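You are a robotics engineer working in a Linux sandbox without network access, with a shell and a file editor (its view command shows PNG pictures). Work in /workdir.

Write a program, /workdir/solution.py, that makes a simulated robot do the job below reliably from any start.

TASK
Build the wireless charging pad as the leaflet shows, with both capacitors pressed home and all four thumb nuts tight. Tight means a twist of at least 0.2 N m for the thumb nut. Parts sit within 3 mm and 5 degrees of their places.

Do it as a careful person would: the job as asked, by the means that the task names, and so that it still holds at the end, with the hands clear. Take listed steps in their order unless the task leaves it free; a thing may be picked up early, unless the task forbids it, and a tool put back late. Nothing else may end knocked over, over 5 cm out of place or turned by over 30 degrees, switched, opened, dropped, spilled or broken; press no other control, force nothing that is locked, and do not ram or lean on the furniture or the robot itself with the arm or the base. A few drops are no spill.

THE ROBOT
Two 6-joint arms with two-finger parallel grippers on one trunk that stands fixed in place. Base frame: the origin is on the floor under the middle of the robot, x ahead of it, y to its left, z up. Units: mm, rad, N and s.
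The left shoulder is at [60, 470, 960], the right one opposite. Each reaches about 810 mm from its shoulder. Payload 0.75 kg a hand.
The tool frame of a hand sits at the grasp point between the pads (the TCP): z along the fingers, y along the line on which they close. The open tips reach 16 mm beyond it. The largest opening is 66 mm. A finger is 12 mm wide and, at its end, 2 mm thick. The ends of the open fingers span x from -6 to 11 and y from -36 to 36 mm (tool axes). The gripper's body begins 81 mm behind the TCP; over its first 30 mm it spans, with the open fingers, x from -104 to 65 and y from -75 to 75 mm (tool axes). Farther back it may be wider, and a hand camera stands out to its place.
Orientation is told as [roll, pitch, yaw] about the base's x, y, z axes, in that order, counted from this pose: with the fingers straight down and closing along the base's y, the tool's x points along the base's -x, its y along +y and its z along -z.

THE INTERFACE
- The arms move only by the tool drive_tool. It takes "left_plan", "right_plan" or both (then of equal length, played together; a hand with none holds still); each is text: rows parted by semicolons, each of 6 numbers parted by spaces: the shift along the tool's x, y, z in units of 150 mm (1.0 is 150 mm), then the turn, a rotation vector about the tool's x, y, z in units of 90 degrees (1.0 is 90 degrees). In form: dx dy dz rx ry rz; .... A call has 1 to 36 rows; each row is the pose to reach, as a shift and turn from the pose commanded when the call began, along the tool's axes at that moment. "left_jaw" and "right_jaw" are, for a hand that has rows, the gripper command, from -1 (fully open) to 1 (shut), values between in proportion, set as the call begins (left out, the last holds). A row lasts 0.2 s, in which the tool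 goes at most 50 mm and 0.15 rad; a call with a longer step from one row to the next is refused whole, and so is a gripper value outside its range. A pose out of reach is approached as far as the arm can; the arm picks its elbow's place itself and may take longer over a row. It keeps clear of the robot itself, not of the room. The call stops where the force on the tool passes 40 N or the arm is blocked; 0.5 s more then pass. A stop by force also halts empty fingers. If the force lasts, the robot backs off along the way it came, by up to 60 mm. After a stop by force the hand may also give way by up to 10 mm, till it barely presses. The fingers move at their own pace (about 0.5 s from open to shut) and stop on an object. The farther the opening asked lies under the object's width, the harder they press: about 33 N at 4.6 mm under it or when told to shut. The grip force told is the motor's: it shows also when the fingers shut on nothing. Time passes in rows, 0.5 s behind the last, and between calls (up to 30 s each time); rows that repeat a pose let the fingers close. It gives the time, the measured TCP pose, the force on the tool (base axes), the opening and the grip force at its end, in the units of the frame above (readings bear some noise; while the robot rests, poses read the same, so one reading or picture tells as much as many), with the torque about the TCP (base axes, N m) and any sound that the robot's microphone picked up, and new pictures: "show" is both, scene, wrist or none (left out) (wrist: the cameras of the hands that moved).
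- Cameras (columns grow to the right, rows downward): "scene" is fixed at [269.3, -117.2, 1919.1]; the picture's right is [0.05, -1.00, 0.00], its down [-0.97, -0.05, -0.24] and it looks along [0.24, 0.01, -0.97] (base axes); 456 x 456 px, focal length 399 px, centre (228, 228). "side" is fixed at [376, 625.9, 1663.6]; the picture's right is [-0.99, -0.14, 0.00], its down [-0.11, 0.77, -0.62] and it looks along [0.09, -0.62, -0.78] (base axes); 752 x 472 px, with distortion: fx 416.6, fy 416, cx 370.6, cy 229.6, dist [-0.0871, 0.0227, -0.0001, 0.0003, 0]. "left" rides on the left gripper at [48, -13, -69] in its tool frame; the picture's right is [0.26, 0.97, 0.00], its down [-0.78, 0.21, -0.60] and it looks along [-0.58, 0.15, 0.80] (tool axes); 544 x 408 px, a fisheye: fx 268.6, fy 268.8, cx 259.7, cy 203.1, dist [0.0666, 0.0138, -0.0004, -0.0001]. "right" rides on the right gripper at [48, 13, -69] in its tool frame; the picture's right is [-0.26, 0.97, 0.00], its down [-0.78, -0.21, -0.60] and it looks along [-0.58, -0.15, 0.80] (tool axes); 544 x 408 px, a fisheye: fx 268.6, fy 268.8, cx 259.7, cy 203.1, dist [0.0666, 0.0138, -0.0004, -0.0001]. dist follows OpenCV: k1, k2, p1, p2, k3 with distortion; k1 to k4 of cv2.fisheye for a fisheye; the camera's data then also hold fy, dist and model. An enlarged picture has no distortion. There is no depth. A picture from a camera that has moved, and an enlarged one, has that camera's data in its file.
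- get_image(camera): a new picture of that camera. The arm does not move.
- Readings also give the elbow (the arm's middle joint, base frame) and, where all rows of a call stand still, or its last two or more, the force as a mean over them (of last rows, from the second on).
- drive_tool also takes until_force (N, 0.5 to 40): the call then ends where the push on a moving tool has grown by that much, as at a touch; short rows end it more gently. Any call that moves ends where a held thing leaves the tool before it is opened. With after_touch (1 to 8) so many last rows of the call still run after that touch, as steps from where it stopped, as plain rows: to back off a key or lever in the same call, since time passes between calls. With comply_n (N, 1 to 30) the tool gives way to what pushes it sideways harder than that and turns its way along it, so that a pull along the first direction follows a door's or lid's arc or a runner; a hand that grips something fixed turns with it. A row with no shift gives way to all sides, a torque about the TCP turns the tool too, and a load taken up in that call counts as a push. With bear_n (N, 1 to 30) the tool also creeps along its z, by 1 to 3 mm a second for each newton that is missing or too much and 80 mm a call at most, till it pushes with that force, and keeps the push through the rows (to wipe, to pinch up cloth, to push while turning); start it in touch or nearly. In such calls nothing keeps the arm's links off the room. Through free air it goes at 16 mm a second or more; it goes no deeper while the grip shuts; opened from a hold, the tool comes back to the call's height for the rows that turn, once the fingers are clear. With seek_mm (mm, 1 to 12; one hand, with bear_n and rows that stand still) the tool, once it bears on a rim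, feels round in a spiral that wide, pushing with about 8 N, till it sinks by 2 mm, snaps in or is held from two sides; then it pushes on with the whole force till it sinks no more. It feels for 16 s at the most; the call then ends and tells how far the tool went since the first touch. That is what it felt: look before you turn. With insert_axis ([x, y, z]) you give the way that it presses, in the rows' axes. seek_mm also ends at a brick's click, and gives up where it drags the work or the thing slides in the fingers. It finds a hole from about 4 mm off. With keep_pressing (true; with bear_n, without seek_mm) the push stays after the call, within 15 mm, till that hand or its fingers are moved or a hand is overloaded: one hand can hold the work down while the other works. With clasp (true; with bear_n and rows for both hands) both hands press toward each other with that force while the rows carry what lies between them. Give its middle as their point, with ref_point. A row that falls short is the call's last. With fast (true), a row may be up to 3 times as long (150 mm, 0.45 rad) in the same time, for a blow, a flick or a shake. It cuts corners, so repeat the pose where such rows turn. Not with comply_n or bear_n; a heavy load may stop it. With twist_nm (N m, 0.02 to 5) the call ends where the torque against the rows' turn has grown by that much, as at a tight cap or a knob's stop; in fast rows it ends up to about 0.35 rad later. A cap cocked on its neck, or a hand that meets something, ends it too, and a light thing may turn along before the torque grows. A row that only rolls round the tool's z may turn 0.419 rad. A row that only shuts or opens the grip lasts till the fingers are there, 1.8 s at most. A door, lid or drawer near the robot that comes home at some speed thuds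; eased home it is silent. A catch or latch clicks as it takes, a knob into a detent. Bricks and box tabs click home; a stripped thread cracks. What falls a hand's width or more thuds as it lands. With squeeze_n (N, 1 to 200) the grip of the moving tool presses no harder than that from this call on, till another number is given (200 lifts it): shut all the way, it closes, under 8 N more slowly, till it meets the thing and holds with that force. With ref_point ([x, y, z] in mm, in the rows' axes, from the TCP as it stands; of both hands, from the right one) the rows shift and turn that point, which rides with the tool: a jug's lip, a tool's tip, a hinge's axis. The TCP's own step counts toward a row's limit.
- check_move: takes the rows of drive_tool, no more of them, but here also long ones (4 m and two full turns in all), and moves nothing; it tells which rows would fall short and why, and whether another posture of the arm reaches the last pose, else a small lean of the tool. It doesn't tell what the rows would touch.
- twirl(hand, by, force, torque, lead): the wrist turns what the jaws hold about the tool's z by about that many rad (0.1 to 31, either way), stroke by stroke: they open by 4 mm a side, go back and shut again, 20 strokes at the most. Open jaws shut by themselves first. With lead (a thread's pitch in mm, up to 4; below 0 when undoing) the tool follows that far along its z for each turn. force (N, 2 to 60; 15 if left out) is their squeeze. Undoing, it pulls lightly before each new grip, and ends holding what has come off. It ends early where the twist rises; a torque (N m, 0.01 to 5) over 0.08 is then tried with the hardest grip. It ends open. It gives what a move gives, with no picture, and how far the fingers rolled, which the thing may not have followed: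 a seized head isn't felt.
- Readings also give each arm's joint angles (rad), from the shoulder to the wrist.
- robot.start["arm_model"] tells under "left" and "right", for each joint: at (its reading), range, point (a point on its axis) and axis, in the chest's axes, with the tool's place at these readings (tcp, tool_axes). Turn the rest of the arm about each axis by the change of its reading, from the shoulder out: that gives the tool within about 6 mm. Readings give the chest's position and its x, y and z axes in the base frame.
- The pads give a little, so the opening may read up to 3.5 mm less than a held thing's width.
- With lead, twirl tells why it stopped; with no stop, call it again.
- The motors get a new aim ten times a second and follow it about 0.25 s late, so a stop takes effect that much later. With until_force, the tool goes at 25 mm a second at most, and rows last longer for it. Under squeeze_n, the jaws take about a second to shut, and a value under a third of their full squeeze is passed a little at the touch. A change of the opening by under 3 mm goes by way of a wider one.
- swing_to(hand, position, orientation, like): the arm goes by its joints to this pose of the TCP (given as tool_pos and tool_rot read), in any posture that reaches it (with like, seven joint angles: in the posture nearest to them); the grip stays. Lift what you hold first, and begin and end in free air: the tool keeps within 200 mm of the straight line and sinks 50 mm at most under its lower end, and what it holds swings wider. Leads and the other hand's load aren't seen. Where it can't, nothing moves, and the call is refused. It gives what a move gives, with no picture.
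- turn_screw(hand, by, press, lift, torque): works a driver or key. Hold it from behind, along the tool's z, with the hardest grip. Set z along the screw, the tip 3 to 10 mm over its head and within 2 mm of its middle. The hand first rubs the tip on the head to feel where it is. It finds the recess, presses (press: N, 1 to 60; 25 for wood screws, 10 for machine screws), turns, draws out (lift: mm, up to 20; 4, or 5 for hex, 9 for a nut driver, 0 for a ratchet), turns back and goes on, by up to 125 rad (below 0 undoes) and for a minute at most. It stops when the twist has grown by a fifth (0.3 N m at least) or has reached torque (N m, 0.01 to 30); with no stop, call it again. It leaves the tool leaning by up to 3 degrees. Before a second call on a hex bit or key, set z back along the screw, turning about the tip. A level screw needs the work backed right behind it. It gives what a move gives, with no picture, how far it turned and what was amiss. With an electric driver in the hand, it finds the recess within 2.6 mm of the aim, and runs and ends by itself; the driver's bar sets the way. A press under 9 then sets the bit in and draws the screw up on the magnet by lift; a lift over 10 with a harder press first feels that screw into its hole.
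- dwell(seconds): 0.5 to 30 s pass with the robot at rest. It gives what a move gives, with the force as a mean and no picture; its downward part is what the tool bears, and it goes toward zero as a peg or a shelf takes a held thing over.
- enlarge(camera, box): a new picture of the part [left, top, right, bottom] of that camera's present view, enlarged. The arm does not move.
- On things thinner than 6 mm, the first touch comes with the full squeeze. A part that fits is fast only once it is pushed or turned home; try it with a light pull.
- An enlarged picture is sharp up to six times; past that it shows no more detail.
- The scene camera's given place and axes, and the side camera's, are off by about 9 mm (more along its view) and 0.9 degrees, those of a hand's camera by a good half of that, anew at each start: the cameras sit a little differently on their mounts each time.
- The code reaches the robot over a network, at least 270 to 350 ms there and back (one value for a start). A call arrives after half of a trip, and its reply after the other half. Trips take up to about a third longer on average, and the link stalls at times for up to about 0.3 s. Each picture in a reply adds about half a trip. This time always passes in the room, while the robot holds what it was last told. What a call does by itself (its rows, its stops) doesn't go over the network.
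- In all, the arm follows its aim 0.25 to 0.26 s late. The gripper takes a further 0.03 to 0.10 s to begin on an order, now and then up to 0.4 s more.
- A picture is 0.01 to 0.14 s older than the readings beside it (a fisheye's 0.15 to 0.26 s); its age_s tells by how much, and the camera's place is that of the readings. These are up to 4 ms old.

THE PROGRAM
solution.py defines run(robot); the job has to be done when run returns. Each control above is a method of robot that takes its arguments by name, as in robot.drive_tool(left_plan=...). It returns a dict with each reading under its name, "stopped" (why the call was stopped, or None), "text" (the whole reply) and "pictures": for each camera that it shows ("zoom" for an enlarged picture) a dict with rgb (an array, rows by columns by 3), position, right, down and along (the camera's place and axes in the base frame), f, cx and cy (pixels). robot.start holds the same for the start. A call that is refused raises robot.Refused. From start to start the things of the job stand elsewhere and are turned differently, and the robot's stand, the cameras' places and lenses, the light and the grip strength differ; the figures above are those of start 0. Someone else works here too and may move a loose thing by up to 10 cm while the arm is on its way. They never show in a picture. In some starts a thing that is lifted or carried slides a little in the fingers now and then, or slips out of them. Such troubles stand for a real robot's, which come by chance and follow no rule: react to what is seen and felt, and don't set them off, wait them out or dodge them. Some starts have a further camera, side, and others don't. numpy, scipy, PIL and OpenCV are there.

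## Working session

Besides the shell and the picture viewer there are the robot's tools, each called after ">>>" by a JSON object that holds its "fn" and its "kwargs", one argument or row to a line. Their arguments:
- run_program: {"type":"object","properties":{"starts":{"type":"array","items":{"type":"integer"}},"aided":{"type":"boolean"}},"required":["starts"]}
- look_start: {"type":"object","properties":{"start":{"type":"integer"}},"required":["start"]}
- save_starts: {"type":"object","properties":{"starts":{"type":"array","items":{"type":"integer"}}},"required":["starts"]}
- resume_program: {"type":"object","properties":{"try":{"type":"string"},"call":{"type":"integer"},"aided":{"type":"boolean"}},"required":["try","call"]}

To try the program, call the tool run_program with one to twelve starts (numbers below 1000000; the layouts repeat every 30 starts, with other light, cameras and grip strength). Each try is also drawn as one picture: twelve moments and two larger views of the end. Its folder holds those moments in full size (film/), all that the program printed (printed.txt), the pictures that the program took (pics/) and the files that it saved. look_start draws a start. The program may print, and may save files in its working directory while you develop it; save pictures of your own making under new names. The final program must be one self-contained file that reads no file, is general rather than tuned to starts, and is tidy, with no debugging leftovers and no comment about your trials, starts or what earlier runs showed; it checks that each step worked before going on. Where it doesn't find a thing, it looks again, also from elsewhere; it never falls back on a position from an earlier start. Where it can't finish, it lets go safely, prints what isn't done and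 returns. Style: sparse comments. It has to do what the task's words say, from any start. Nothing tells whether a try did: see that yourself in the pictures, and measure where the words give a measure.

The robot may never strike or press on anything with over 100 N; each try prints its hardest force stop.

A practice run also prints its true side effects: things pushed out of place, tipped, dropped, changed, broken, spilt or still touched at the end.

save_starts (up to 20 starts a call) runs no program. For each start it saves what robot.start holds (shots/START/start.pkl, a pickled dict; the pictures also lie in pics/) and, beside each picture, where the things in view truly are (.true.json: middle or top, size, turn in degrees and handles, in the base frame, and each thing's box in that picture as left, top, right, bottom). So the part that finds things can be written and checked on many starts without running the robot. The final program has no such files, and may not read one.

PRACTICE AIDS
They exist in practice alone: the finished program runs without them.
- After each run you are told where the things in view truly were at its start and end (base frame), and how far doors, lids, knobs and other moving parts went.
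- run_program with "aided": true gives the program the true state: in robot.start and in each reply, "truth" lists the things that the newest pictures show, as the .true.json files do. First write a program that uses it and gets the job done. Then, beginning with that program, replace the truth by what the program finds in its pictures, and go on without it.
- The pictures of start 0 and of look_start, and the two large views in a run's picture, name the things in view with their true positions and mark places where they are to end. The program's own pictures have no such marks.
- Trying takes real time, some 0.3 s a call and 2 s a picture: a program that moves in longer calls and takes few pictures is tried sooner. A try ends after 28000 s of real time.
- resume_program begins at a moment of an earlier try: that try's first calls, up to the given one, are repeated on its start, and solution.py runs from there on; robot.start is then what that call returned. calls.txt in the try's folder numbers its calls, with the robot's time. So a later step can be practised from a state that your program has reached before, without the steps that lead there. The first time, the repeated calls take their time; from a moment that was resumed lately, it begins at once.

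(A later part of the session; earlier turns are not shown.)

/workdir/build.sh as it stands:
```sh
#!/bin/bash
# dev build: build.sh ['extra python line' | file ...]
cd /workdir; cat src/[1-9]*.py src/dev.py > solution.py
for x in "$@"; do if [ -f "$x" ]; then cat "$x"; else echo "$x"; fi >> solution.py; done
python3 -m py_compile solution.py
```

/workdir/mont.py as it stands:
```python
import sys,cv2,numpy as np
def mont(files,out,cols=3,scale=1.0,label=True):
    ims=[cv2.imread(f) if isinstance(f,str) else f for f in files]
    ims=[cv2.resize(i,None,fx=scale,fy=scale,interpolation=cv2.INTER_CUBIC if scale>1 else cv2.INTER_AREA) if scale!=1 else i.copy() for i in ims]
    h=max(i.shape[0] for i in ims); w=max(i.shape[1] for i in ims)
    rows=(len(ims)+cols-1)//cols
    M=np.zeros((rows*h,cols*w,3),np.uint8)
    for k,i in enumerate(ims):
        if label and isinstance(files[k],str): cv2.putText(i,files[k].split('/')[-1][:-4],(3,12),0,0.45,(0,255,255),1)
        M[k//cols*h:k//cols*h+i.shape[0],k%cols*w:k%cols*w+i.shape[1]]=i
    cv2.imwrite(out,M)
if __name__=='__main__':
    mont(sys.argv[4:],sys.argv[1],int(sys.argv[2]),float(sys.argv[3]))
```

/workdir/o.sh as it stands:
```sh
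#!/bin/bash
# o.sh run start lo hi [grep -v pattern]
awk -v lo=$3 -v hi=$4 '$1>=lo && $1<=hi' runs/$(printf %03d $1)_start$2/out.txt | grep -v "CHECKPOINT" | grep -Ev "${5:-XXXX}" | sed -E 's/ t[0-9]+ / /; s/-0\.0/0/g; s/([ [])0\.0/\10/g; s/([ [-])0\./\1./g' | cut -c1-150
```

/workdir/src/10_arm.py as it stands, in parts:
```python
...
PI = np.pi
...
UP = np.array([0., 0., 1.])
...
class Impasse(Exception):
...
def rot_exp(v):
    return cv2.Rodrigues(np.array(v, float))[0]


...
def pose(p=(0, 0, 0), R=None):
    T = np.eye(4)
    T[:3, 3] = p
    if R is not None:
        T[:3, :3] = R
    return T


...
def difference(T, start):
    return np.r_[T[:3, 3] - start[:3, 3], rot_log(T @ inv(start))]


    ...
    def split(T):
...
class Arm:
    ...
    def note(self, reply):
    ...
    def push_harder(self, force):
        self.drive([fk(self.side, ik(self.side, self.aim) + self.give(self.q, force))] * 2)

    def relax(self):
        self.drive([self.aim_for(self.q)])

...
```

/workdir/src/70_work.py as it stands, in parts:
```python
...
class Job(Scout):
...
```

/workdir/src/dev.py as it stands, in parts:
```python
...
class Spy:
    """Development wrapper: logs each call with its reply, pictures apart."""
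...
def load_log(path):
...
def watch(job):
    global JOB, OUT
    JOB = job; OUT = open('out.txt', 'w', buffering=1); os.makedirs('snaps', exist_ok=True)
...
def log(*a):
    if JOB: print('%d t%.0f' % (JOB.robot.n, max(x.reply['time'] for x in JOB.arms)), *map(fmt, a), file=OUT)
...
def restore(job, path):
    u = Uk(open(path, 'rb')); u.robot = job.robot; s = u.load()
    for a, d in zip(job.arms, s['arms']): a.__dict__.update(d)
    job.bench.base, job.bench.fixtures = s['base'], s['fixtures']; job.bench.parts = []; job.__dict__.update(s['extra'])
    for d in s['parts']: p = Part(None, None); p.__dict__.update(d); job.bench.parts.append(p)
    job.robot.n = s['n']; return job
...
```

```bash
cd /workdir && ./o.sh 27 60 139 152; echo; for s in 64 65 76; do echo == $s; grep "clinch\|HEARD\|tighten" runs/027_start$s/out.txt | cut -c1-170; done
```

```text
139 base .84 483 [.5 -.5 .8 -.1 0 0]
139 base .81 668 [.1 0 .2 0 0 0]
139 inspect ferrite bar .85 368 [-.1 -.4 -.4 -.2 .2 -.2]
139 routes ferrite bar [10.1 10.9]
139 carry ferrite bar l(727,381,746 t0) w50 l30 q0.71 g5 -> l(420,411,746 t0) w50 l30 q1.50 g8 stop
140 refit ferrite bar .87 130 True [0 -.2 0 0 0 .2] 
141 home l -1 [1.5 .1 2.4 -.4 -.2 .1] bias [0 2.0 5.0 1.3 -.7 -1.7] q2 .71
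142 home l -1 [-.3 -.4 .4 -.2 -.3 .4] bias [.4 3.6 2.9 -.6 1.4 .4] q2 .72
143 reached [-1.2 -.3 -.5 0 0 -.2]
144 shut 00 of 50 23.20
144 TROUBLE the jaws did not close on what was meant
146 routes ferrite bar [10.4 10.9]
146 carry ferrite bar l(727,380,746 t0) w50 l30 q0.65 g5 -> l(450,411,746 t0) w50 l30 q1.48 g8 stop
147 refit ferrite bar .34 204 True [-9.0 -7.8 0 0 0 8.1] 
150 found ferrite bar .91/1.54 (781,389,746 t0)
150 routes ferrite bar [5.4 1000.0]
150 carry ferrite bar l(470,132,751 t0) w15 l36 q1.32 g9 -> l(451,-72,757 t0) w15 l36 q0.67 g9 seat
152 refit ferrite bar .74 192 True [.7 -.1 0 .1 .1 .3] 

== 64
207 t659 HEARD snap
385 t1155 tighten right 41 lean 0
421 t1264 clinch 40 6 5 8 7 12 5 8 8 10 6 7 6 10 10 9 14 10 9 6 5  g 25 [1.2 -0.5 -0.6 -0.0 -0.0 -0.2]
434 t1286 clinch 17 10 9 9 11 18 24 37 23 15 9 26 tight g 25 [1.7 -0.1 -0.6 -0.1 -0.1 0.4]
453 t1337 tighten right 12 lean 36
514 t1558 clinch 11 0 -2 -14 -7 -17 7  g 25 [1.0 0.1 0.3 0.3 -0.1 -0.1]
522 t1572 clinch 11 -2 -7 -5 -3 -2 3  g 24 [1.3 -0.2 0.5 0.4 -0.2 0.1]
530 t1586 clinch 11 3 -1 -3 11 8 19  g 25 [1.7 0.0 0.3 0.1 0.1 0.2]
539 t1602 clinch 11 8 26 15 8 6 19 13  g 24 [1.6 -0.1 0.6 0.3 -0.2 0.1]
548 t1617 clinch 11 17 5 0 3 2 16 8  g 25 [2.2 0.2 0.8 0.1 -0.1 0.2]
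557 t1632 clinch 11 23 12 4 2 6 18 9  g 25 [0.9 -0.4 1.1 0.3 -0.1 0.2]
565 t1647 clinch 11 12 -3 7 1 17 7  g 25 [1.5 -0.1 0.5 0.2 -0.2 -0.0]
573 t1661 clinch 11 15 -8 7 -1 27 12  g 25 [0.9 0.1 0.2 0.5 -0.2 0.0]
581 t1676 clinch 11 15 7 16 3 26 16  g 25 [1.3 0.0 0.4 0.2 -0.3 0.1]
590 t1692 clinch 11 17 12 1 9 -2 19 19  g 25 [2.1 0.1 -0.1 0.3 -0.1 0.4]
599 t1707 clinch 11 22 10 3 8 2 25 18  g 25 [2.5 0.1 0.9 0.3 -0.2 0.2]
608 t1722 clinch 11 19 6 0 9 2 39 12  g 25 [2.2 0.1 0.4 0.0 -0.3 0.3]
612 t1731 tighten right 12 lean 36
624 t1755 clinch 11 19 11 -3 12 2 26 13  g 25 [2.4 -0.0 0.5 0.4 -0.4 0.1]
633 t1770 clinch 11 23 6 -3 14 3 30 20  g 25 [1.9 -0.3 -0.1 0.4 -0.4 0.3]
643 t1788 clinch 11 19 6 3 23 4 0 25 23  g 25 [2.2 -0.0 -0.2 0.2 -0.4 0.0]
652 t1803 clinch 11 27 12 5 8 -4 38 20  g 25 [2.7 -0.1 -0.6 0.1 -0.3 -0.0]
660 t1817 clinch 11 15 0 4 15 24 24  g 25 [3.5 -0.6 0.6 -0.1 -0.2 -0.1]
669 t1832 clinch 11 30 14 -2 16 10 21 14  g 25 [2.2 -0.2 0.6 0.2 -0.5 -0.0]
678 t1846 clinch 11 28 15 8 15 -2 29 23 tight g 25 [2.3 -0.2 0.8 0.2 -0.2 0.3]
703 t1919 tighten left 41 lean 0
733 t2044 clinch 10 16 27 23 18 15 14 22 tight g 25 [-1.0 -0.0 0.0 -0.1 0.1 0.4]
767 t2146 tighten left 41 lean 0
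796 t2264 clinch 8 32 25 17 21 31 25 19 tight g 26 [0.3 1.5 -0.1 0.1 -0.3 0.6]
799 t2270 tighten left 41 lean 0
809 t2290 clinch 8 31 22 14 14 25 14 tight g 24 [0.2 1.1 0.8 -0.3 -0.2 0.4]
812 t2295 tighten left 41 lean 0
822 t2315 clinch 8 34 22 14 13 25 17 tight g 25 [-0.5 -0.2 -0.1 -0.2 0.0 0.3]
825 t2321 tighten left 41 lean 0
836 t2345 clinch 8 29 22 13 15 25 20 tight g 26 [0.5 0.6 -0.5 0.2 0.3 0.3]
839 t2350 tighten left 41 lean 0
849 t2370 clinch 8 35 26 16 6 29 20 tight g 24 [0.0 0.7 -0.2 0.0 -0.1 0.5]
852 t2376 tighten left 41 lean 0
863 t2398 clinch 8 25 31 16 10 29 16 tight g 24 [0.0 -0.4 -0.4 -0.2 0.1 0.3]
866 t2403 tighten left 41 lean 0
877 t2425 clinch 8 26 30 17 8 28 26 15 tight g 25 [0.0 0.1 0.2 -0.1 0.0 0.4]
880 t2430 tighten left 41 lean 0
892 t2455 clinch 8 22 32 17 13 22 34 26 tight g 24 [0.1 0.4 0.5 0.0 -0.1 0.3]
895 t2461 tighten left 41 lean 0
907 t2485 clinch 8 32 22 13 20 26 26 10 tight g 25 [0.3 1.3 0.1 -0.2 -0.1 0.3]
== 65
252 t838 HEARD snap
393 t1222 tighten right 41 lean 0
422 t1335 clinch 11 6 29 32 26 26 14 16 23 tight g 24 [-0.8 0.3 -0.0 -0.1 0.2 0.6]
440 t1385 tighten right 41 lean 0
474 t1498 clinch 25 9 12 10 8 6 11 7 16 20 24 32 23 15 19 31 25 tight g 24 [0.9 -0.5 -0.5 -0.1 -0.0 0.6]
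492 t1552 tighten left 41 lean 0
524 t1683 clinch 10 8 24 28 25 7 21 30 20 tight g 24 [0.5 0.7 0.2 0.4 0.3 0.1]
549 t1755 tighten left 41 lean 0
579 t1881 clinch 8 30 30 19 13 23 31 25 tight g 24 [0.6 0.1 0.1 0.1 0.1 0.5]
582 t1886 tighten left 41 lean 0
594 t1909 clinch 10 15 23 15 19 30 27 18 19 tight g 24 [-0.2 -0.4 0.5 -0.1 0.1 0.4]
597 t1915 tighten left 41 lean 0
614 t1947 clinch 16 14 20 16 9 25 21 19 32 21 14 12 28 tight g 24 [1.2 0.4 0.4 -0.0 0.2 0.8]
== 76
238 t783 HEARD snap
390 t1215 tighten right 41 lean 0
419 t1324 clinch 12 14 11 22 35 24 14 34 37 42 tight g 32 [0.2 1.2 0.9 0.3 -0.2 1.0]
443 t1390 tighten right 16 lean 24
492 t1576 clinch 15 -4 -4 -8 -5 -3 -2 7 9  g 32 [0.7 0.1 2.6 0.3 -0.2 0.1]
502 t1594 clinch 15 -1 -2 -1 -2 5 6 13 9  g 32 [0.3 0.5 2.3 0.2 -0.3 0.3]
512 t1610 clinch 12 2 15 25 31 12 8 38 28 tight g 32 [0.5 0.6 2.3 -0.1 -0.1 0.5]
530 t1663 tighten left 41 lean 0
558 t1779 clinch 8 25 23 21 45 42 30 17 tight g 32 [-0.4 -0.2 -0.1 0.1 0.3 0.2]
582 t1845 tighten left 41 lean 0
613 t1959 clinch 17 9 8 8 14 21 36 37 37 31 23 34 35 tight g 32 [1.2 0.0 0.2 -0.3 -0.1 0.8]
616 t1965 tighten left 41 lean 0
627 t1988 clinch 8 23 14 29 38 31 16 30 tight g 32 [-0.2 -0.2 -0.3 0.1 0.2 0.8]
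```

```bash
cd /workdir && cat t11.py; cat sn.py
```

```text
import sys,pickle,numpy as np,cv2
from mont import mont
def L(p):
    f=open(p,'rb')
    while True:
        try: yield pickle.load(f)
        except Exception: return
ims=[]; size,cols=int(sys.argv[1]),int(sys.argv[2])
for a in sys.argv[3:]:
    run,ns=a.split(':'); r,s=run.split('_'); ns=[int(n) for n in ns.split(',')]
    for e in L('runs/%03d_start%s/log.pkl'%(int(r),s)):
        if e['n'] in ns:
            for k,p in e['r']['pictures'].items():
                im=cv2.imdecode(p['rgb'],1); im=np.uint8(255*(im/255.)**.8); f=size/im.shape[1]; im=cv2.resize(im,None,fx=f,fy=f,interpolation=cv2.INTER_AREA if f<1 else cv2.INTER_CUBIC)
                cv2.putText(im,'%s %d %s'%(s,e['n'],k),(2,12),0,.45,(0,255,255),1); ims.append(im)
        if e['n']>max(ns): break
mont(ims,'v/a.png',cols)
import sys,glob,cv2,numpy as np
from mont import mont
# sn.py size cols run:pattern ...
size,cols=int(sys.argv[1]),int(sys.argv[2]); ims=[]
for a in sys.argv[3:]:
    run,pats=a.split(':'); r,s=run.split('_')
    for pat in pats.split(','):
        if '-' in pat:
            lo,rest=pat.split('-'); hi=''.join(c for c in rest if c.isdigit()); nm=rest[len(hi):]
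            fs=[f for f in sorted(glob.glob(f'runs/{int(r):03d}_start{s}/snaps/*_{nm}*.jpg')) if int(lo)<=int(f.split('/')[-1][:4])<=int(hi)]
        else:
            n=''.join(c for c in pat if c.isdigit()); nm=pat[len(n):]
            fs=sorted(glob.glob(f'runs/{int(r):03d}_start{s}/snaps/{("%04d"%int(n)) if n else "*"}_{nm}*.jpg'))
        for f in fs:
            im=cv2.imread(f); k=size/im.shape[1]; im=cv2.resize(im,None,fx=k,fy=k,interpolation=cv2.INTER_AREA if k<1 else cv2.INTER_CUBIC)
            cv2.putText(im,s+' '+f.split('/')[-1].lstrip('0').rsplit('_',1)[0],(2,12),0,.42,(0,255,255),1); ims.append(im)
mont(ims,'v/a.png',cols)
```

```bash
cd /workdir && for s in 64 65 76; do echo == $s; awk '/carry capacitor/{f=1} /carry spacer|slide /{f=0} f' runs/027_start$s/out.txt | grep "carry\|press\|HEARD\|inspect\| in \|TROUBLE" | cut -c1-150; done
```

```text
== 64
193 t617 carry capacitor l(561,439,766 t0) w20 l15 q1.06 g9 -> l(570,191,773 t0) w20 l15 q0.85 g9 seat
203 t655 press [0.7 0.8 6.5 -0.4 -0.2 -0.1] [-0.7 -0.2 5.1]
204 t656 press [0.7 0.8 5.8 -0.4 -0.1 0.1] [2.6 -1.2 10.6]
205 t658 press [0.2 0.5 4.2 -0.4 -0.2 0.0] [2.4 -3.2 10.6]
206 t659 press [0.1 0.6 2.3 -0.3 0.1 -0.1] [3.1 -2.5 10.6]
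207 t659 HEARD snap
207 t660 press [-0.0 0.7 1.4 -0.2 0.1 -0.2] [7.5 -4.5 12.9]
207 t660 press [-0.0 0.7 1.4 -0.2 0.1 -0.2] [7.5 -4.5 12.9]
207 t660 press [-0.0 0.7 1.4 -0.2 0.1 -0.2] [7.5 -4.5 12.9]
211 t672 inspect capacitor 0.80 370 [-0.4 0.2 0.5 -0.2 -1.4 0.9]
211 t672 carry capacitor l(463,536,761 t0) w20 l37 q0.99 g9 -> l(575,71,773 t0) w20 l38 q0.67 g9 seat
222 t713 press [1.0 0.5 4.7 -0.6 -0.4 -0.1] [-3.7 1.7 3.6]
223 t714 press [1.0 0.4 4.2 -0.6 -0.4 -0.1] [0.8 -1.0 6.6]
224 t716 press [1.1 0.3 3.9 -0.7 -0.4 0.0] [1.8 -1.6 12.0]
225 t717 press [1.0 0.3 3.7 -0.6 -0.4 -0.1] [1.0 -1.0 13.3]
226 t718 press [1.0 0.5 3.3 -0.5 -0.3 -0.1] [2.4 -1.0 16.8]
227 t720 press [0.9 3.4 0.1 -0.0 -0.1 -0.2] [-2.3 1.1 19.4]
228 t721 press [1.1 3.4 -0.1 -0.0 -0.2 -0.1] [6.7 -3.4 21.9]
230 t724 in [-1.1 1.3 0.5 -2.2 -0.3 -1.1]
234 t737 inspect capacitor 0.88 422 [-0.4 1.6 1.3 -4.0 -1.6 -0.9]
== 65
196 t645 carry capacitor l(370,136,763 t31) w20 l49 q1.86 g9 -> l(529,60,773 t0) w20 l23 q0.65 g9 seat
206 t686 press [-0.7 0.7 5.1 0.0 -0.2 -0.0] [-3.6 2.6 4.2]
207 t687 press [-0.4 0.7 4.9 -0.1 -0.2 -0.0] [-2.7 1.4 7.6]
208 t689 press [-0.2 0.8 4.7 -0.2 -0.1 0.1] [-1.3 1.3 11.9]
209 t690 press [-0.6 1.5 1.0 -0.1 0.1 -0.1] [-3.3 1.2 12.1]
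210 t692 press [-0.6 1.6 1.0 -0.1 0.2 -0.3] [-2.4 -0.7 13.7]
211 t693 press [-0.6 1.6 0.9 -0.1 0.1 -0.2] [9.1 -7.6 18.4]
212 t695 press [-0.6 1.6 0.9 0.0 0.1 -0.2] [-1.6 -0.3 18.3]
214 t698 in [-1.0 0.1 0.2 -1.7 -0.3 0.0]
218 t710 inspect capacitor 0.86 480 [-0.6 0.7 0.8 -2.1 -1.8 -0.2]
218 t710 carry capacitor l(449,426,750 t90) w42 l53 q1.91 g9 -> l(359,-121,761 t0) w42 l38 q0.93 g9 stop
223 t737 carry capacitor l(449,426,750 t90) w42 l53 q1.92 g9 -> l(359,-121,761 t0) w42 l38 q0.93 g9 stop
236 t783 carry capacitor r(362,-124,761 t0) w20 l23 q0.93 g9 -> r(527,-60,773 t0) w20 l23 q0.72 g9 seat
249 t835 press [0.4 -0.0 5.1 0.1 -0.3 0.1] [-4.8 -4.8 6.3]
250 t837 press [0.5 -0.0 4.8 0.1 -0.4 0.1] [0.7 -1.0 7.8]
251 t838 press [0.2 0.1 3.2 0.1 -0.3 0.1] [1.8 1.5 10.4]
252 t838 HEARD snap
252 t840 press [-0.3 0.0 0.5 0.1 -0.5 0.2] [4.1 4.8 10.1]
252 t840 press [-0.3 0.0 0.5 0.1 -0.5 0.2] [4.1 4.8 10.1]
252 t840 press [-0.3 0.0 0.5 0.1 -0.5 0.2] [4.1 4.8 10.1]
252 t840 press [-0.3 0.0 0.5 0.1 -0.5 0.2] [4.1 4.8 10.1]
256 t852 inspect capacitor 0.88 376 [-0.4 0.2 1.0 -0.5 -1.8 -0.1]
== 76
222 t732 carry capacitor l(577,474,768 t3) w20 l9 q1.23 g9 -> l(510,119,773 t0) w20 l8 q0.82 g9 seat
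234 t778 press [0.1 -0.1 5.8 -0.1 -0.3 -0.1] [-0.9 0.4 2.5]
235 t780 press [-0.3 -0.0 4.1 -0.1 -0.3 -0.1] [2.3 -2.4 6.3]
236 t781 press [-0.6 0.0 3.6 -0.2 -0.2 -0.1] [-1.3 1.1 6.9]
237 t783 press [-0.7 0.0 2.6 -0.2 -0.1 0.0] [4.6 -3.0 10.2]
238 t783 HEARD snap
238 t784 press [-0.4 0.2 -0.3 -0.3 0.0 0.0] [1.5 -1.4 10.7]
238 t784 press [-0.4 0.2 -0.3 -0.3 0.0 0.0] [1.5 -1.4 10.7]
238 t784 press [-0.4 0.2 -0.3 -0.3 0.0 0.0] [1.5 -1.4 10.7]
242 t795 inspect capacitor 0.88 442 [-0.1 0.3 0.4 -0.5 -0.5 0.1]
242 t795 carry capacitor l(344,410,766 t0) w20 l30 q1.72 g9 -> l(514,-1,773 t0) w20 l30 q0.61 g9 seat
253 t836 press [0.6 -0.6 3.7 -0.3 -0.4 0.2] [-1.2 1.5 3.5]
254 t838 press [-0.3 -1.0 2.7 -0.4 -0.1 -0.0] [-7.9 5.9 7.3]
255 t839 press [-0.2 -0.9 2.7 -0.4 -0.1 -0.0] [-6.4 4.3 10.7]
256 t841 press [-0.3 -0.8 2.7 -0.3 0.1 -0.3] [-4.2 3.4 13.6]
257 t842 press [-0.3 -0.6 2.7 -0.4 0.0 -0.2] [0.8 -1.9 17.0]
258 t844 press [-0.4 0.0 2.4 -0.3 -0.1 -0.3] [2.3 -2.4 18.1]
259 t845 press [-0.3 1.7 0.6 0.0 0.1 -0.1] [-2.4 1.5 22.6]
261 t848 in [-0.3 1.1 -0.5 -2.0 -0.4 -0.4]
265 t862 inspect capacitor 0.85 472 [0.2 1.0 0.7 -3.7 -0.1 -0.3]
```

```bash
cd /workdir && python3 t11.py 544 3 27_60:140,141,142,143,144,145,147
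```

```text
(no output)
```

View /workdir/v/a.png

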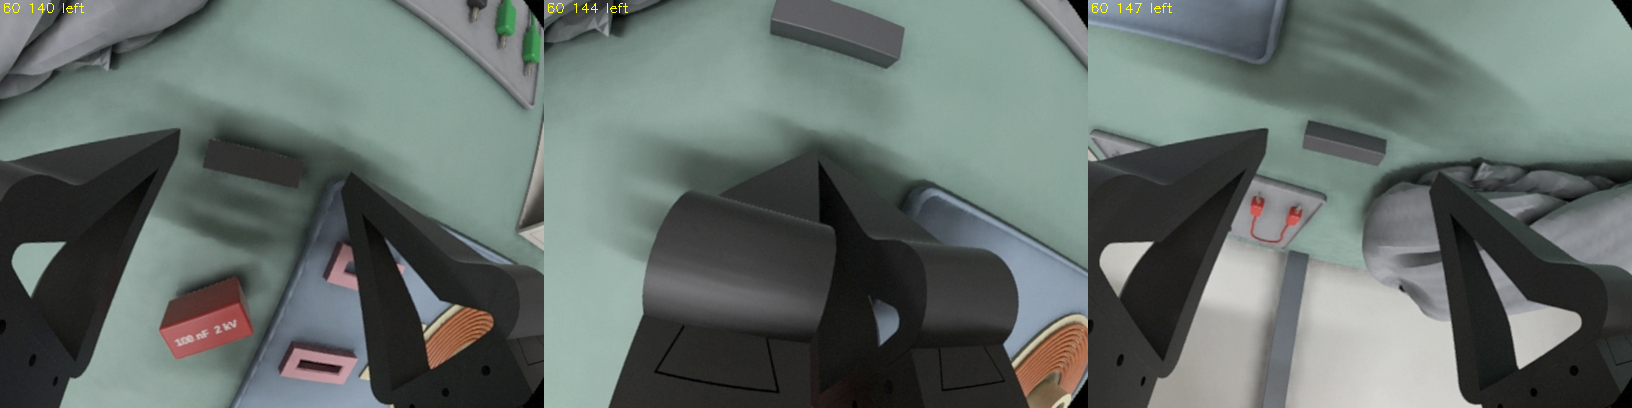

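```bash
cd /workdir && cat > w2.py <<'EOF'
import glob,re,sys
for f in sorted(glob.glob('runs/02[3-7]_start*/out.txt')):
    L=open(f).read().split('\n'); cur=None
    for l in L:
        if 'carry capacitor' in l and l.endswith('seat'): cur=dict(c=l.split('-> ')[1],p=[],snap=False,n=l.split()[0])
        elif cur and ' press ' in l:
            v=[float(x) for x in re.findall(r'-?\d+\.\d',l.split('press')[1])]
            if not cur['p'] or cur['p'][-1]!=v: cur['p'].append(v)
        elif cur and 'HEARD' in l: cur['snap']=l.split('HEARD')[1]
        elif cur and 'inspect capacitor' in l:
            if cur['p']: print(f.split('/')[1][:3],f.split('/')[1][9:],cur['n'],cur['c'][:1],cur['c'].split(') ')[1][:14],cur['snap'] or '----',len(cur['p']),'z',*['%.1f'%p[2] for p in cur['p'][-4:]],'F %.0f'%max(p[8] for p in cur['p']),l.split('capacitor')[1][10:])
            cur=None
EOF
python3 w2.py
```

```text
023 13 80 l w42 l30 q0.71   snap 5 z 4.5 4.2 2.0 -0.6 F 13 [-0.2 0.1 -0.2 -0.2 -3.0 0.7]
023 13 124 r w42 l45 q0.73   snap 5 z 5.2 4.6 4.3 0.3 F 14 [0.9 -0.2 0.1 -0.3 1.7 -0.7]
023 15 70 l w42 l0 q1.31 g  snap 7 z 1.0 0.8 0.5 -3.9 F 15 [0.0 -0.1 -0.2 -1.5 -0.6 -0.1]
023 15 99 l w42 l45 q1.18   snap 5 z 4.8 4.6 4.3 -0.7 F 19 [0.3 0.0 -0.2 0.7 0.1 -0.6]
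023 19 116 l w20 l15 q0.77   snap 5 z 4.9 4.3 2.1 0.3 F 12 [0.1 0.3 -0.7 -0.5 -1.3 0.5]
023 19 146 r w42 l23 q0.77  ---- 7 z -1.3 -1.4 -1.5 -1.6 F 19 [-3.0 -1.7 -1.1 0.5 -0.9 0.2]
023 22 72 l w42 l45 q1.12   snap 6 z 5.1 2.6 2.1 1.2 F 14 [1.3 0.3 0.1 -1.5 1.6 -0.4]
023 22 103 r w42 l30 q0.81   snap 6 z 1.0 1.0 0.7 -0.7 F 12 [0.2 -0.5 -0.2 -0.1 -1.0 -0.4]
023 26 81 l w20 l30 q0.73   snap 4 z 4.5 4.0 3.7 -0.5 F 11 [0.3 0.0 -0.5 0.4 -2.5 -0.2]
023 5 110 l w42 l45 q1.09   snap 5 z 5.0 4.0 3.4 1.2 F 10 [2.1 0.3 0.2 -0.8 4.1 0.0]
023 5 142 r w42 l45 q1.08   snap 5 z 4.8 3.5 2.4 0.4 F 11 [0.7 0.8 -0.3 -0.0 2.3 -0.4]
023 6 105 l w42 l45 q0.84   snap 7 z 4.1 3.2 0.8 0.3 F 14 [1.5 0.2 -0.1 -1.1 2.7 -0.4]
023 6 138 r w42 l30 q0.66   snap 7 z 1.6 1.2 0.9 0.5 F 14 [0.1 -0.3 -0.4 0.4 -1.7 -0.1]
023 9 80 r w20 l15 q0.91   snap 6 z 2.6 1.9 1.1 -1.3 F 13 [-0.1 -0.3 -0.7 1.3 -0.9 0.2]
023 9 112 l w42 l45 q0.92   snap 7 z 3.0 1.9 1.1 -1.0 F 17 [0.7 0.1 -0.9 -0.7 -1.3 -0.5]
024 31 199 l w20 l8 q0.99 g  snap 5 z 3.8 3.1 1.2 -0.1 F 13 [0.0 0.0 -0.3 0.0 -0.7 -0.1]
024 31 219 l w20 l30 q0.74   snap 6 z 3.5 2.8 2.6 0.2 F 12 [-0.3 0.2 -0.0 -0.7 -0.8 0.2]
024 41 228 l w20 l30 q0.84   snap 5 z 3.1 2.5 0.9 -1.7 F 11 [-0.9 0.8 0.9 0.4 -1.8 0.2]
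024 41 305 r w20 l23 q0.91   snap 5 z 4.3 2.5 2.1 0.3 F 12 [-0.0 0.0 1.6 -0.1 -0.5 -0.3]
024 42 211 l w20 l23 q1.05   snap 5 z 4.6 3.2 3.0 0.5 F 11 [-0.3 0.3 0.3 0.1 -0.8 0.2]
024 42 227 l w20 l38 q0.71   snap 6 z 5.6 3.1 2.5 0.4 F 12 [0.4 0.3 -0.4 -1.0 -1.5 0.1]
024 43 326 r w20 l38 q0.75   snap 4 z 6.8 6.6 6.4 1.6 F 12 [0.1 0.4 0.5 0.3 -1.7 1.3]
024 43 371 l w20 l30 q0.78   snap 5 z 5.3 4.8 1.3 0.1 F 12 [-0.4 0.3 -0.5 -0.1 -0.9 -0.1]
024 44 202 l w20 l38 q0.76   snap 5 z 5.5 5.2 2.1 -0.5 F 12 [-0.7 -0.4 -0.1 0.8 -1.7 -0.4]
024 44 227 l w42 l23 q1.14   snap 14 z 2.2 2.0 1.7 -1.3 F 18 [-0.4 0.3 -0.3 -0.2 -0.6 0.1]
024 47 179 l w20 l15 q0.95   snap 5 z 5.0 3.8 2.4 0.9 F 12 [-0.4 0.4 0.4 -1.3 -0.7 0.5]
024 47 200 l w20 l38 q0.71   snap 12 z 4.5 4.2 3.5 -0.7 F 23 [0.3 -0.5 -1.1 1.4 -1.7 -0.5]
024 48 223 l w20 l15 q0.83   snap 6 z 3.2 1.8 1.5 -1.0 F 12 [-0.7 0.2 -0.3 -0.3 -1.0 -0.5]
024 48 244 l w20 l38 q0.55   snap 5 z 4.4 4.1 2.2 -1.1 F 12 [0.1 -0.0 -0.3 -0.3 -1.8 -0.3]
024 50 194 l w20 l8 q0.83 g  snap 4 z 6.7 6.5 3.8 1.1 F 12 [-0.5 -0.3 0.4 -0.1 -0.3 0.3]
024 50 211 l w20 l30 q0.65   snap 5 z 5.7 4.7 3.0 0.3 F 13 [-0.1 -0.2 -0.4 -0.2 -1.0 -0.3]
024 54 239 l w20 l23 q0.77   snap 4 z 5.3 5.0 4.4 -0.1 F 12 [-0.2 -0.3 0.4 1.2 -1.7 -0.4]
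024 54 268 r w20 l23 q0.88   snap 6 z 2.6 2.5 2.0 -1.1 F 15 [-0.2 -0.4 -0.2 -1.9 -0.7 -1.3]
024 55 251 l w20 l15 q0.88   snap 4 z 5.9 5.5 3.5 0.4 F 11 [-0.4 0.4 0.2 -0.8 -1.2 0.4]
024 56 272 l w20 l45 q0.56   snap 5 z 6.1 5.9 5.5 0.6 F 14 [1.1 -0.4 -1.2 -0.9 -2.2 0.1]
024 56 315 l w20 l23 q0.86   snap 4 z 5.9 5.5 3.8 1.6 F 10 [-1.6 0.9 0.1 -0.6 -1.8 0.2]
024 58 229 l w20 l45 q0.64   snap 34 z 5.4 5.1 1.6 0.4 F 24 [0.4 -0.2 0.4 0.5 -2.4 -0.7]
024 58 366 l w20 l15 q0.86   snap 4 z 6.2 5.9 5.5 0.9 F 12 [-0.3 0.4 1.3 0.9 0.4 0.6]
026 0 126 r w20 l30 q0.63   snap 5 z 3.1 2.7 1.3 -1.3 F 14 [-0.3 0.9 -0.2 -0.3 -0.7 -0.1]
026 0 148 l w20 l52 q0.57   snap 5 z 4.5 4.2 3.9 -0.1 F 12 [0.2 0.1 -0.5 -0.2 -1.5 -0.0]
027 63 245 l w20 l30 q0.69   snap 6 z 4.6 4.2 2.3 -0.4 F 14 [0.1 0.5 -0.1 -1.2 -1.6 0.2]
027 63 286 r w20 l15 q0.88   snap 7 z 3.6 3.2 2.9 -1.1 F 16 [0.0 0.0 0.9 -1.2 0.4 -0.2]
027 64 193 l w20 l15 q0.85   snap 5 z 5.8 4.2 2.3 1.4 F 13 [-0.4 0.2 0.5 -0.2 -1.4 0.9]
027 64 211 l w20 l38 q0.67  ---- 7 z 3.7 3.3 0.1 -0.1 F 22 [-0.4 1.6 1.3 -4.0 -1.6 -0.9]
027 65 196 l w20 l23 q0.65  ---- 7 z 1.0 1.0 0.9 0.9 F 18 [-0.6 0.7 0.8 -2.1 -1.8 -0.2]
027 65 236 r w20 l23 q0.72   snap 4 z 5.1 4.8 3.2 0.5 F 10 [-0.4 0.2 1.0 -0.5 -1.8 -0.1]
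027 68 234 l w20 l30 q0.94   snap 5 z 4.1 3.6 3.1 0.7 F 11 [-0.2 0.5 0.4 -1.3 -1.0 0.1]
027 68 265 r w20 l23 q0.77   snap 5 z 4.6 4.1 1.1 -0.5 F 12 [-0.6 0.4 0.7 -0.4 -0.4 -0.2]
027 70 210 l w20 l15 q0.77   snap 5 z 3.6 3.6 1.6 -0.3 F 10 [0.1 0.1 -0.0 -0.2 -0.8 0.0]
027 70 260 r w20 l30 q0.62   snap 5 z 4.0 2.2 1.5 -0.1 F 12 [-0.5 -0.1 0.0 0.9 -1.5 -0.1]
027 76 222 l w20 l8 q0.82 g  snap 5 z 4.1 3.6 2.6 -0.3 F 11 [-0.1 0.3 0.4 -0.5 -0.5 0.1]
027 76 242 l w20 l30 q0.61  ---- 7 z 2.7 2.7 2.4 0.6 F 23 [0.2 1.0 0.7 -3.7 -0.1 -0.3]
027 81 246 l w20 l52 q0.66   snap 12 z 5.0 4.7 4.3 -0.1 F 23 [-0.7 0.4 0.5 -0.5 -1.2 -0.1]
027 81 284 r w20 l38 q0.53   snap 5 z 4.8 4.0 1.8 -0.5 F 10 [-0.3 0.2 0.1 -0.2 -1.1 -0.4]
027 83 385 r w20 l38 q1.22   snap 6 z 3.9 2.0 1.3 -0.7 F 12 [-0.5 -0.8 0.8 0.1 -1.2 -0.4]
027 83 405 l w20 l38 q0.64   snap 5 z 5.1 5.0 4.8 0.4 F 17 [0.8 -0.5 -0.3 0.3 -1.6 -0.5]
027 87 193 l w20 l15 q0.79   snap 4 z 5.0 4.1 3.0 0.3 F 10 [0.6 -0.2 -0.8 -1.0 -0.9 -0.7]
027 87 211 l w20 l38 q0.54   snap 6 z 4.7 4.7 4.4 -0.9 F 15 [0.2 -0.3 -0.1 0.6 -2.3 -0.5]
```

```bash
cd /workdir && cat > x16.py <<'EOF'

def rebuild(robot, run, upto):
    import glob
    fs = [f for f in sorted(glob.glob('/workdir/runs/%s/snaps/state*.pkl' % run)) if int(f[-8:-4]) <= upto]
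    job = restore(Job(Spy(robot)), fs[-1]); n0 = job.robot.n
    for e in load_log('/workdir/runs/%s/log.pkl' % run):
        if n0 < e['n'] <= upto and e['name'] == 'drive_tool':
            for a in job.arms:
                plan = e['kw'].get(a.side + '_plan')
                if plan:
                    v = np.array(plan.split(';')[-1].split(), float)
                    a.aim = a.aim @ pose(v[:3] * 150, rot_exp(v[3:] * PI / 2)); a.parked = False
    for a in job.arms: a.note(robot.start)
    job.robot.n = upto
    return job

def run(robot):
    s = int(os.getcwd().split('start')[-1]); upto = {64: 228, 65: 212, 76: 259}[s]
    job = rebuild(robot, '027_start%d' % s, upto); watch(job)
    arm = job.arms[0]; T0 = arm.tool; axis = job.bench.base[:3, 1]; arm.clicked = False
    def say(what):
        print(what, difference(arm.tool, T0) * K, np.array(arm.reply['left_wrist_force']), arm.reply.get('heard'))
    say('start')
    for k in range(4):
        arm.push_harder(-2 * axis); say('side %d' % (-2 * k - 2))
        if arm.clicked: return
    for k in range(6):
        arm.push_harder(2 * axis); say('side %d' % (2 * k - 6))
        if arm.clicked: return
    arm.relax(); say('relaxed')
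    for k in range(5):
        arm.push_harder(2.5 * UP); say('pull %.1f' % (2.5 * k + 2.5))
EOF
./build.sh x16.py; grep -n "^22[678] \|^ *22[678][ .:]" runs/027_start64/calls.txt | cut -c1-200; grep -n "^227 \|^228 " runs/027_start64/out.txt | head -3
```

```text
226:226 718.5 s drive_tool
227:227 719.9 s drive_tool
228:228 721.4 s drive_tool
353:227 t720 press [0.9 3.4 0.1 -0.0 -0.1 -0.2] [-2.3 1.1 19.4]
354:228 t721 press [1.1 3.4 -0.1 -0.0 -0.2 -0.1] [6.7 -3.4 21.9]
```

>>> {"fn": "resume_program", "kwargs": {
  "try": "027_start64",
  "call": 228
}}

```text
start 64: the program crashed; ended at 722 s after 0 calls; force stops 0; side effects: pad capacitor0 is still touched; picture: runs/028_start64/film.png
truly, at the start (base frame, mm): pad base middle [589.0, 78.0, 774.0], turned -88.0 degrees; ferrite bar middle [489.0, 391.0, 751.0], turned 140.0 degrees; ferrite bar middle [704.0, 513.0, 746.0], turned -1.0 degrees; ferrite bar middle [573.0, 538.0, 746.0], turned -68.0 degrees; ferrite bar middle [420.0, 85.0, 746.0], turned 118.0 degrees; ferrite bar middle [476.0, 254.0, 751.0], turned -81.0 degrees; ferrite bar middle [432.0, 178.0, 746.0], turned -152.0 degrees; copper coil middle [631.0, 310.0, 757.0], turned -90.0 degrees; clear cover middle [641.0, -175.0, 770.0], turned -90.0 degrees; spacer middle [422.0, -194.0, 760.0], turned -52.0 degrees; spacer middle [503.0, -234.0, 765.0], turned -102.0 degrees; spacer middle [419.0, -107.0, 760.0], turned 158.0 degrees; spacer middle [396.0, -154.0, 760.0], turned 65.0 degrees; film capacitor middle [470.0, 533.0, 758.0], turned -17.0 degrees; film capacitor middle [568.0, 436.0, 763.0], turned -113.0 degrees; thumb nut middle [424.0, -339.0, 747.0], turned 62.0 degrees
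truly, at the end (base frame, mm): pad base middle [482.0, 124.0, 774.0], turned -87.0 degrees; ferrite bar middle [419.0, 98.0, 757.0], turned -147.0 degrees; ferrite bar middle [499.0, 102.0, 757.0], turned -27.0 degrees; ferrite bar middle [416.0, 145.0, 757.0], turned -28.0 degrees; ferrite bar middle [461.0, 76.0, 757.0], turned 93.0 degrees; ferrite bar middle [498.0, 149.0, 757.0], turned 33.0 degrees; ferrite bar middle [456.0, 170.0, 757.0], turned -87.0 degrees; copper coil middle [474.0, 124.0, 775.0], turned -87.0 degrees; clear cover middle [641.0, -175.0, 770.0], turned -90.0 degrees; spacer middle [422.0, -194.0, 760.0], turned -52.0 degrees; spacer middle [503.0, -234.0, 765.0], turned -102.0 degrees; spacer middle [419.0, -107.0, 760.0], turned 158.0 degrees; spacer middle [396.0, -154.0, 760.0], turned 65.0 degrees; film capacitor middle [581.0, 70.0, 773.0], turned 93.0 degrees; film capacitor middle [575.0, 189.0, 770.0], turned -87.0 degrees; thumb nut middle [424.0, -339.0, 747.0], turned 62.0 degrees
Traceback (most recent call last):
  File "solution.py", line 2339, in run
    job = rebuild(robot, '027_start%d' % s, upto); watch(job)
  File "solution.py", line 2325, in rebuild
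    job = restore(Job(Spy(robot)), fs[-1]); n0 = job.robot.n
                  ~~~^^^^^^^^^^^^
  File "solution.py", line 1821, in __init__
    super().__init__(robot)
    ~~~~~~~~~~~~~~~~^^^^^^^
  File "solution.py", line 1584, in __init__
    self.arms = [Arm(robot, side) for side in SHOULDER]
                 ~~~^^^^^^^^^^^^^
  File "solution.py", line 241, in __init__
    self.mount = self.told_mount
                 ^^^^^^^^^^^^^^^
AttributeError: 'Arm' object has no attribute 'told_mount'
```

```bash
cd /workdir && python3 - <<'EOF'
s=open('x16.py').read()
s=s.replace("""    job = restore(Job(Spy(robot)), fs[-1]); n0 = job.robot.n
    for e in load_log('/workdir/runs/%s/log.pkl' % run):""","""    entries = load_log('/workdir/runs/%s/log.pkl' % run); spy = Spy(robot); spy.start = entries[0]['r']
    job = restore(Job(spy), fs[-1]); n0 = job.robot.n
    for e in entries:""")
open('x16.py','w').write(s)
EOF
./build.sh x16.py
```

```text
(no output)
```

>>> {"fn": "resume_program", "kwargs": {
  "try": "027_start64",
  "call": 228
}}

```text
start 64: the program ran to its end; ended at 745 s after 16 calls; force stops 0; side effects: pad capacitor0 is still touched; picture: runs/029_start64/film.png
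truly, at the start (base frame, mm): pad base middle [589.0, 78.0, 774.0], turned -88.0 degrees; ferrite bar middle [489.0, 391.0, 751.0], turned 140.0 degrees; ferrite bar middle [704.0, 513.0, 746.0], turned -1.0 degrees; ferrite bar middle [573.0, 538.0, 746.0], turned -68.0 degrees; ferrite bar middle [420.0, 85.0, 746.0], turned 118.0 degrees; ferrite bar middle [476.0, 254.0, 751.0], turned -81.0 degrees; ferrite bar middle [432.0, 178.0, 746.0], turned -152.0 degrees; copper coil middle [631.0, 310.0, 757.0], turned -90.0 degrees; clear cover middle [641.0, -175.0, 770.0], turned -90.0 degrees; spacer middle [422.0, -194.0, 760.0], turned -52.0 degrees; spacer middle [503.0, -234.0, 765.0], turned -102.0 degrees; spacer middle [419.0, -107.0, 760.0], turned 158.0 degrees; spacer middle [396.0, -154.0, 760.0], turned 65.0 degrees; film capacitor middle [470.0, 533.0, 758.0], turned -17.0 degrees; film capacitor middle [568.0, 436.0, 763.0], turned -113.0 degrees; thumb nut middle [424.0, -339.0, 747.0], turned 62.0 degrees
truly, at the end (base frame, mm): pad base middle [482.0, 124.0, 774.0], turned -87.0 degrees; ferrite bar middle [419.0, 98.0, 757.0], turned -147.0 degrees; ferrite bar middle [461.0, 76.0, 757.0], turned 93.0 degrees; copper coil middle [474.0, 124.0, 775.0], turned -87.0 degrees; clear cover middle [641.0, -175.0, 770.0], turned -90.0 degrees; spacer middle [422.0, -194.0, 760.0], turned -52.0 degrees; spacer middle [503.0, -234.0, 765.0], turned -102.0 degrees; spacer middle [419.0, -107.0, 760.0], turned 158.0 degrees; spacer middle [396.0, -154.0, 760.0], turned 65.0 degrees; film capacitor middle [591.0, 57.0, 802.0], turned 93.0 degrees; film capacitor middle [575.0, 189.0, 770.0], turned -87.0 degrees; thumb nut middle [424.0, -339.0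, 747.0], turned 62.0 degrees; thumb nut middle [458.0, -58.0, 752.0], turned 118.0 degrees; thumb nut middle [510.0, -294.0, 752.0], turned -1.0 degrees; thumb nut middle [620.0, -57.0, 752.0], turned -67.0 degrees; cover tray middle [585.0, -175.0, 749.0], turned -90.0 degrees
start [0. 0. 0. 0. 0. 0.] [ 6.  -3.  22.6] None
side -2 [-0.3   0.    0.02 -0.01  0.09 -0.07] [-5.2  5.3 21.9] None
side -4 [-0.19 -0.5  -0.18 -0.12  0.08 -0.02] [ 6.3  1.6 22.8] None
side -6 [-0.49 -0.91  0.01 -0.12  0.08  0.1 ] [ 0.8  5.3 20. ] None
side -8 [-0.79 -1.5   0.21 -0.11  0.18  0.14] [-3.9  9.1 20.6] None
side -6 [-0.99 -1.79  0.22 -0.12  0.17  0.03] [ 0.8  4.5 19. ] None
side -4 [-0.97 -1.82  0.02 -0.23 -0.01  0.06] [ 9.2 -1.2 20.8] None
side -2 [-0.97 -1.74  0.01 -0.23 -0.1   0.14] [10.1 -4.6 19.2] None
side 0 [-1.07 -1.35  0.02 -0.23 -0.1   0.14] [ 2.1 -3.  20.6] None
side 2 [-0.88 -0.85 -0.3  -0.11 -0.18  0.15] [ 1.6 -4.5 21.6] None
side 4 [-0.99 -0.24 -0.3  -0.   -0.13 -0.  ] [ 3.5 -7.5 21.5] None
relaxed [-1.    0.29  1.09  0.12 -0.08 -0.04] [-8.4  4.1  0.4] None
pull 2.5 [-0.97 -2.86  3.95 -0.09 -0.22 -0.05] [-7.5  2.2 -1.6] None
pull 5.0 [ 0.38 -5.49  6.88 -0.95 -0.44  0.22] [-1.3  0.2 -2.9] None
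pull 7.5 [ 3.12 -7.17 13.8  -1.55 -1.09  0.45] [ 6.3 -3.6 -3.5] None
pull 10.0 [  5.69 -10.08  22.1   -2.75  -1.66   0.69] [ 5.3 -3.  -3.1] None
pull 12.5 [  8.82 -11.84  29.5   -3.35  -2.32   0.92] [ 1.4 -0.6 -3.8] None
```

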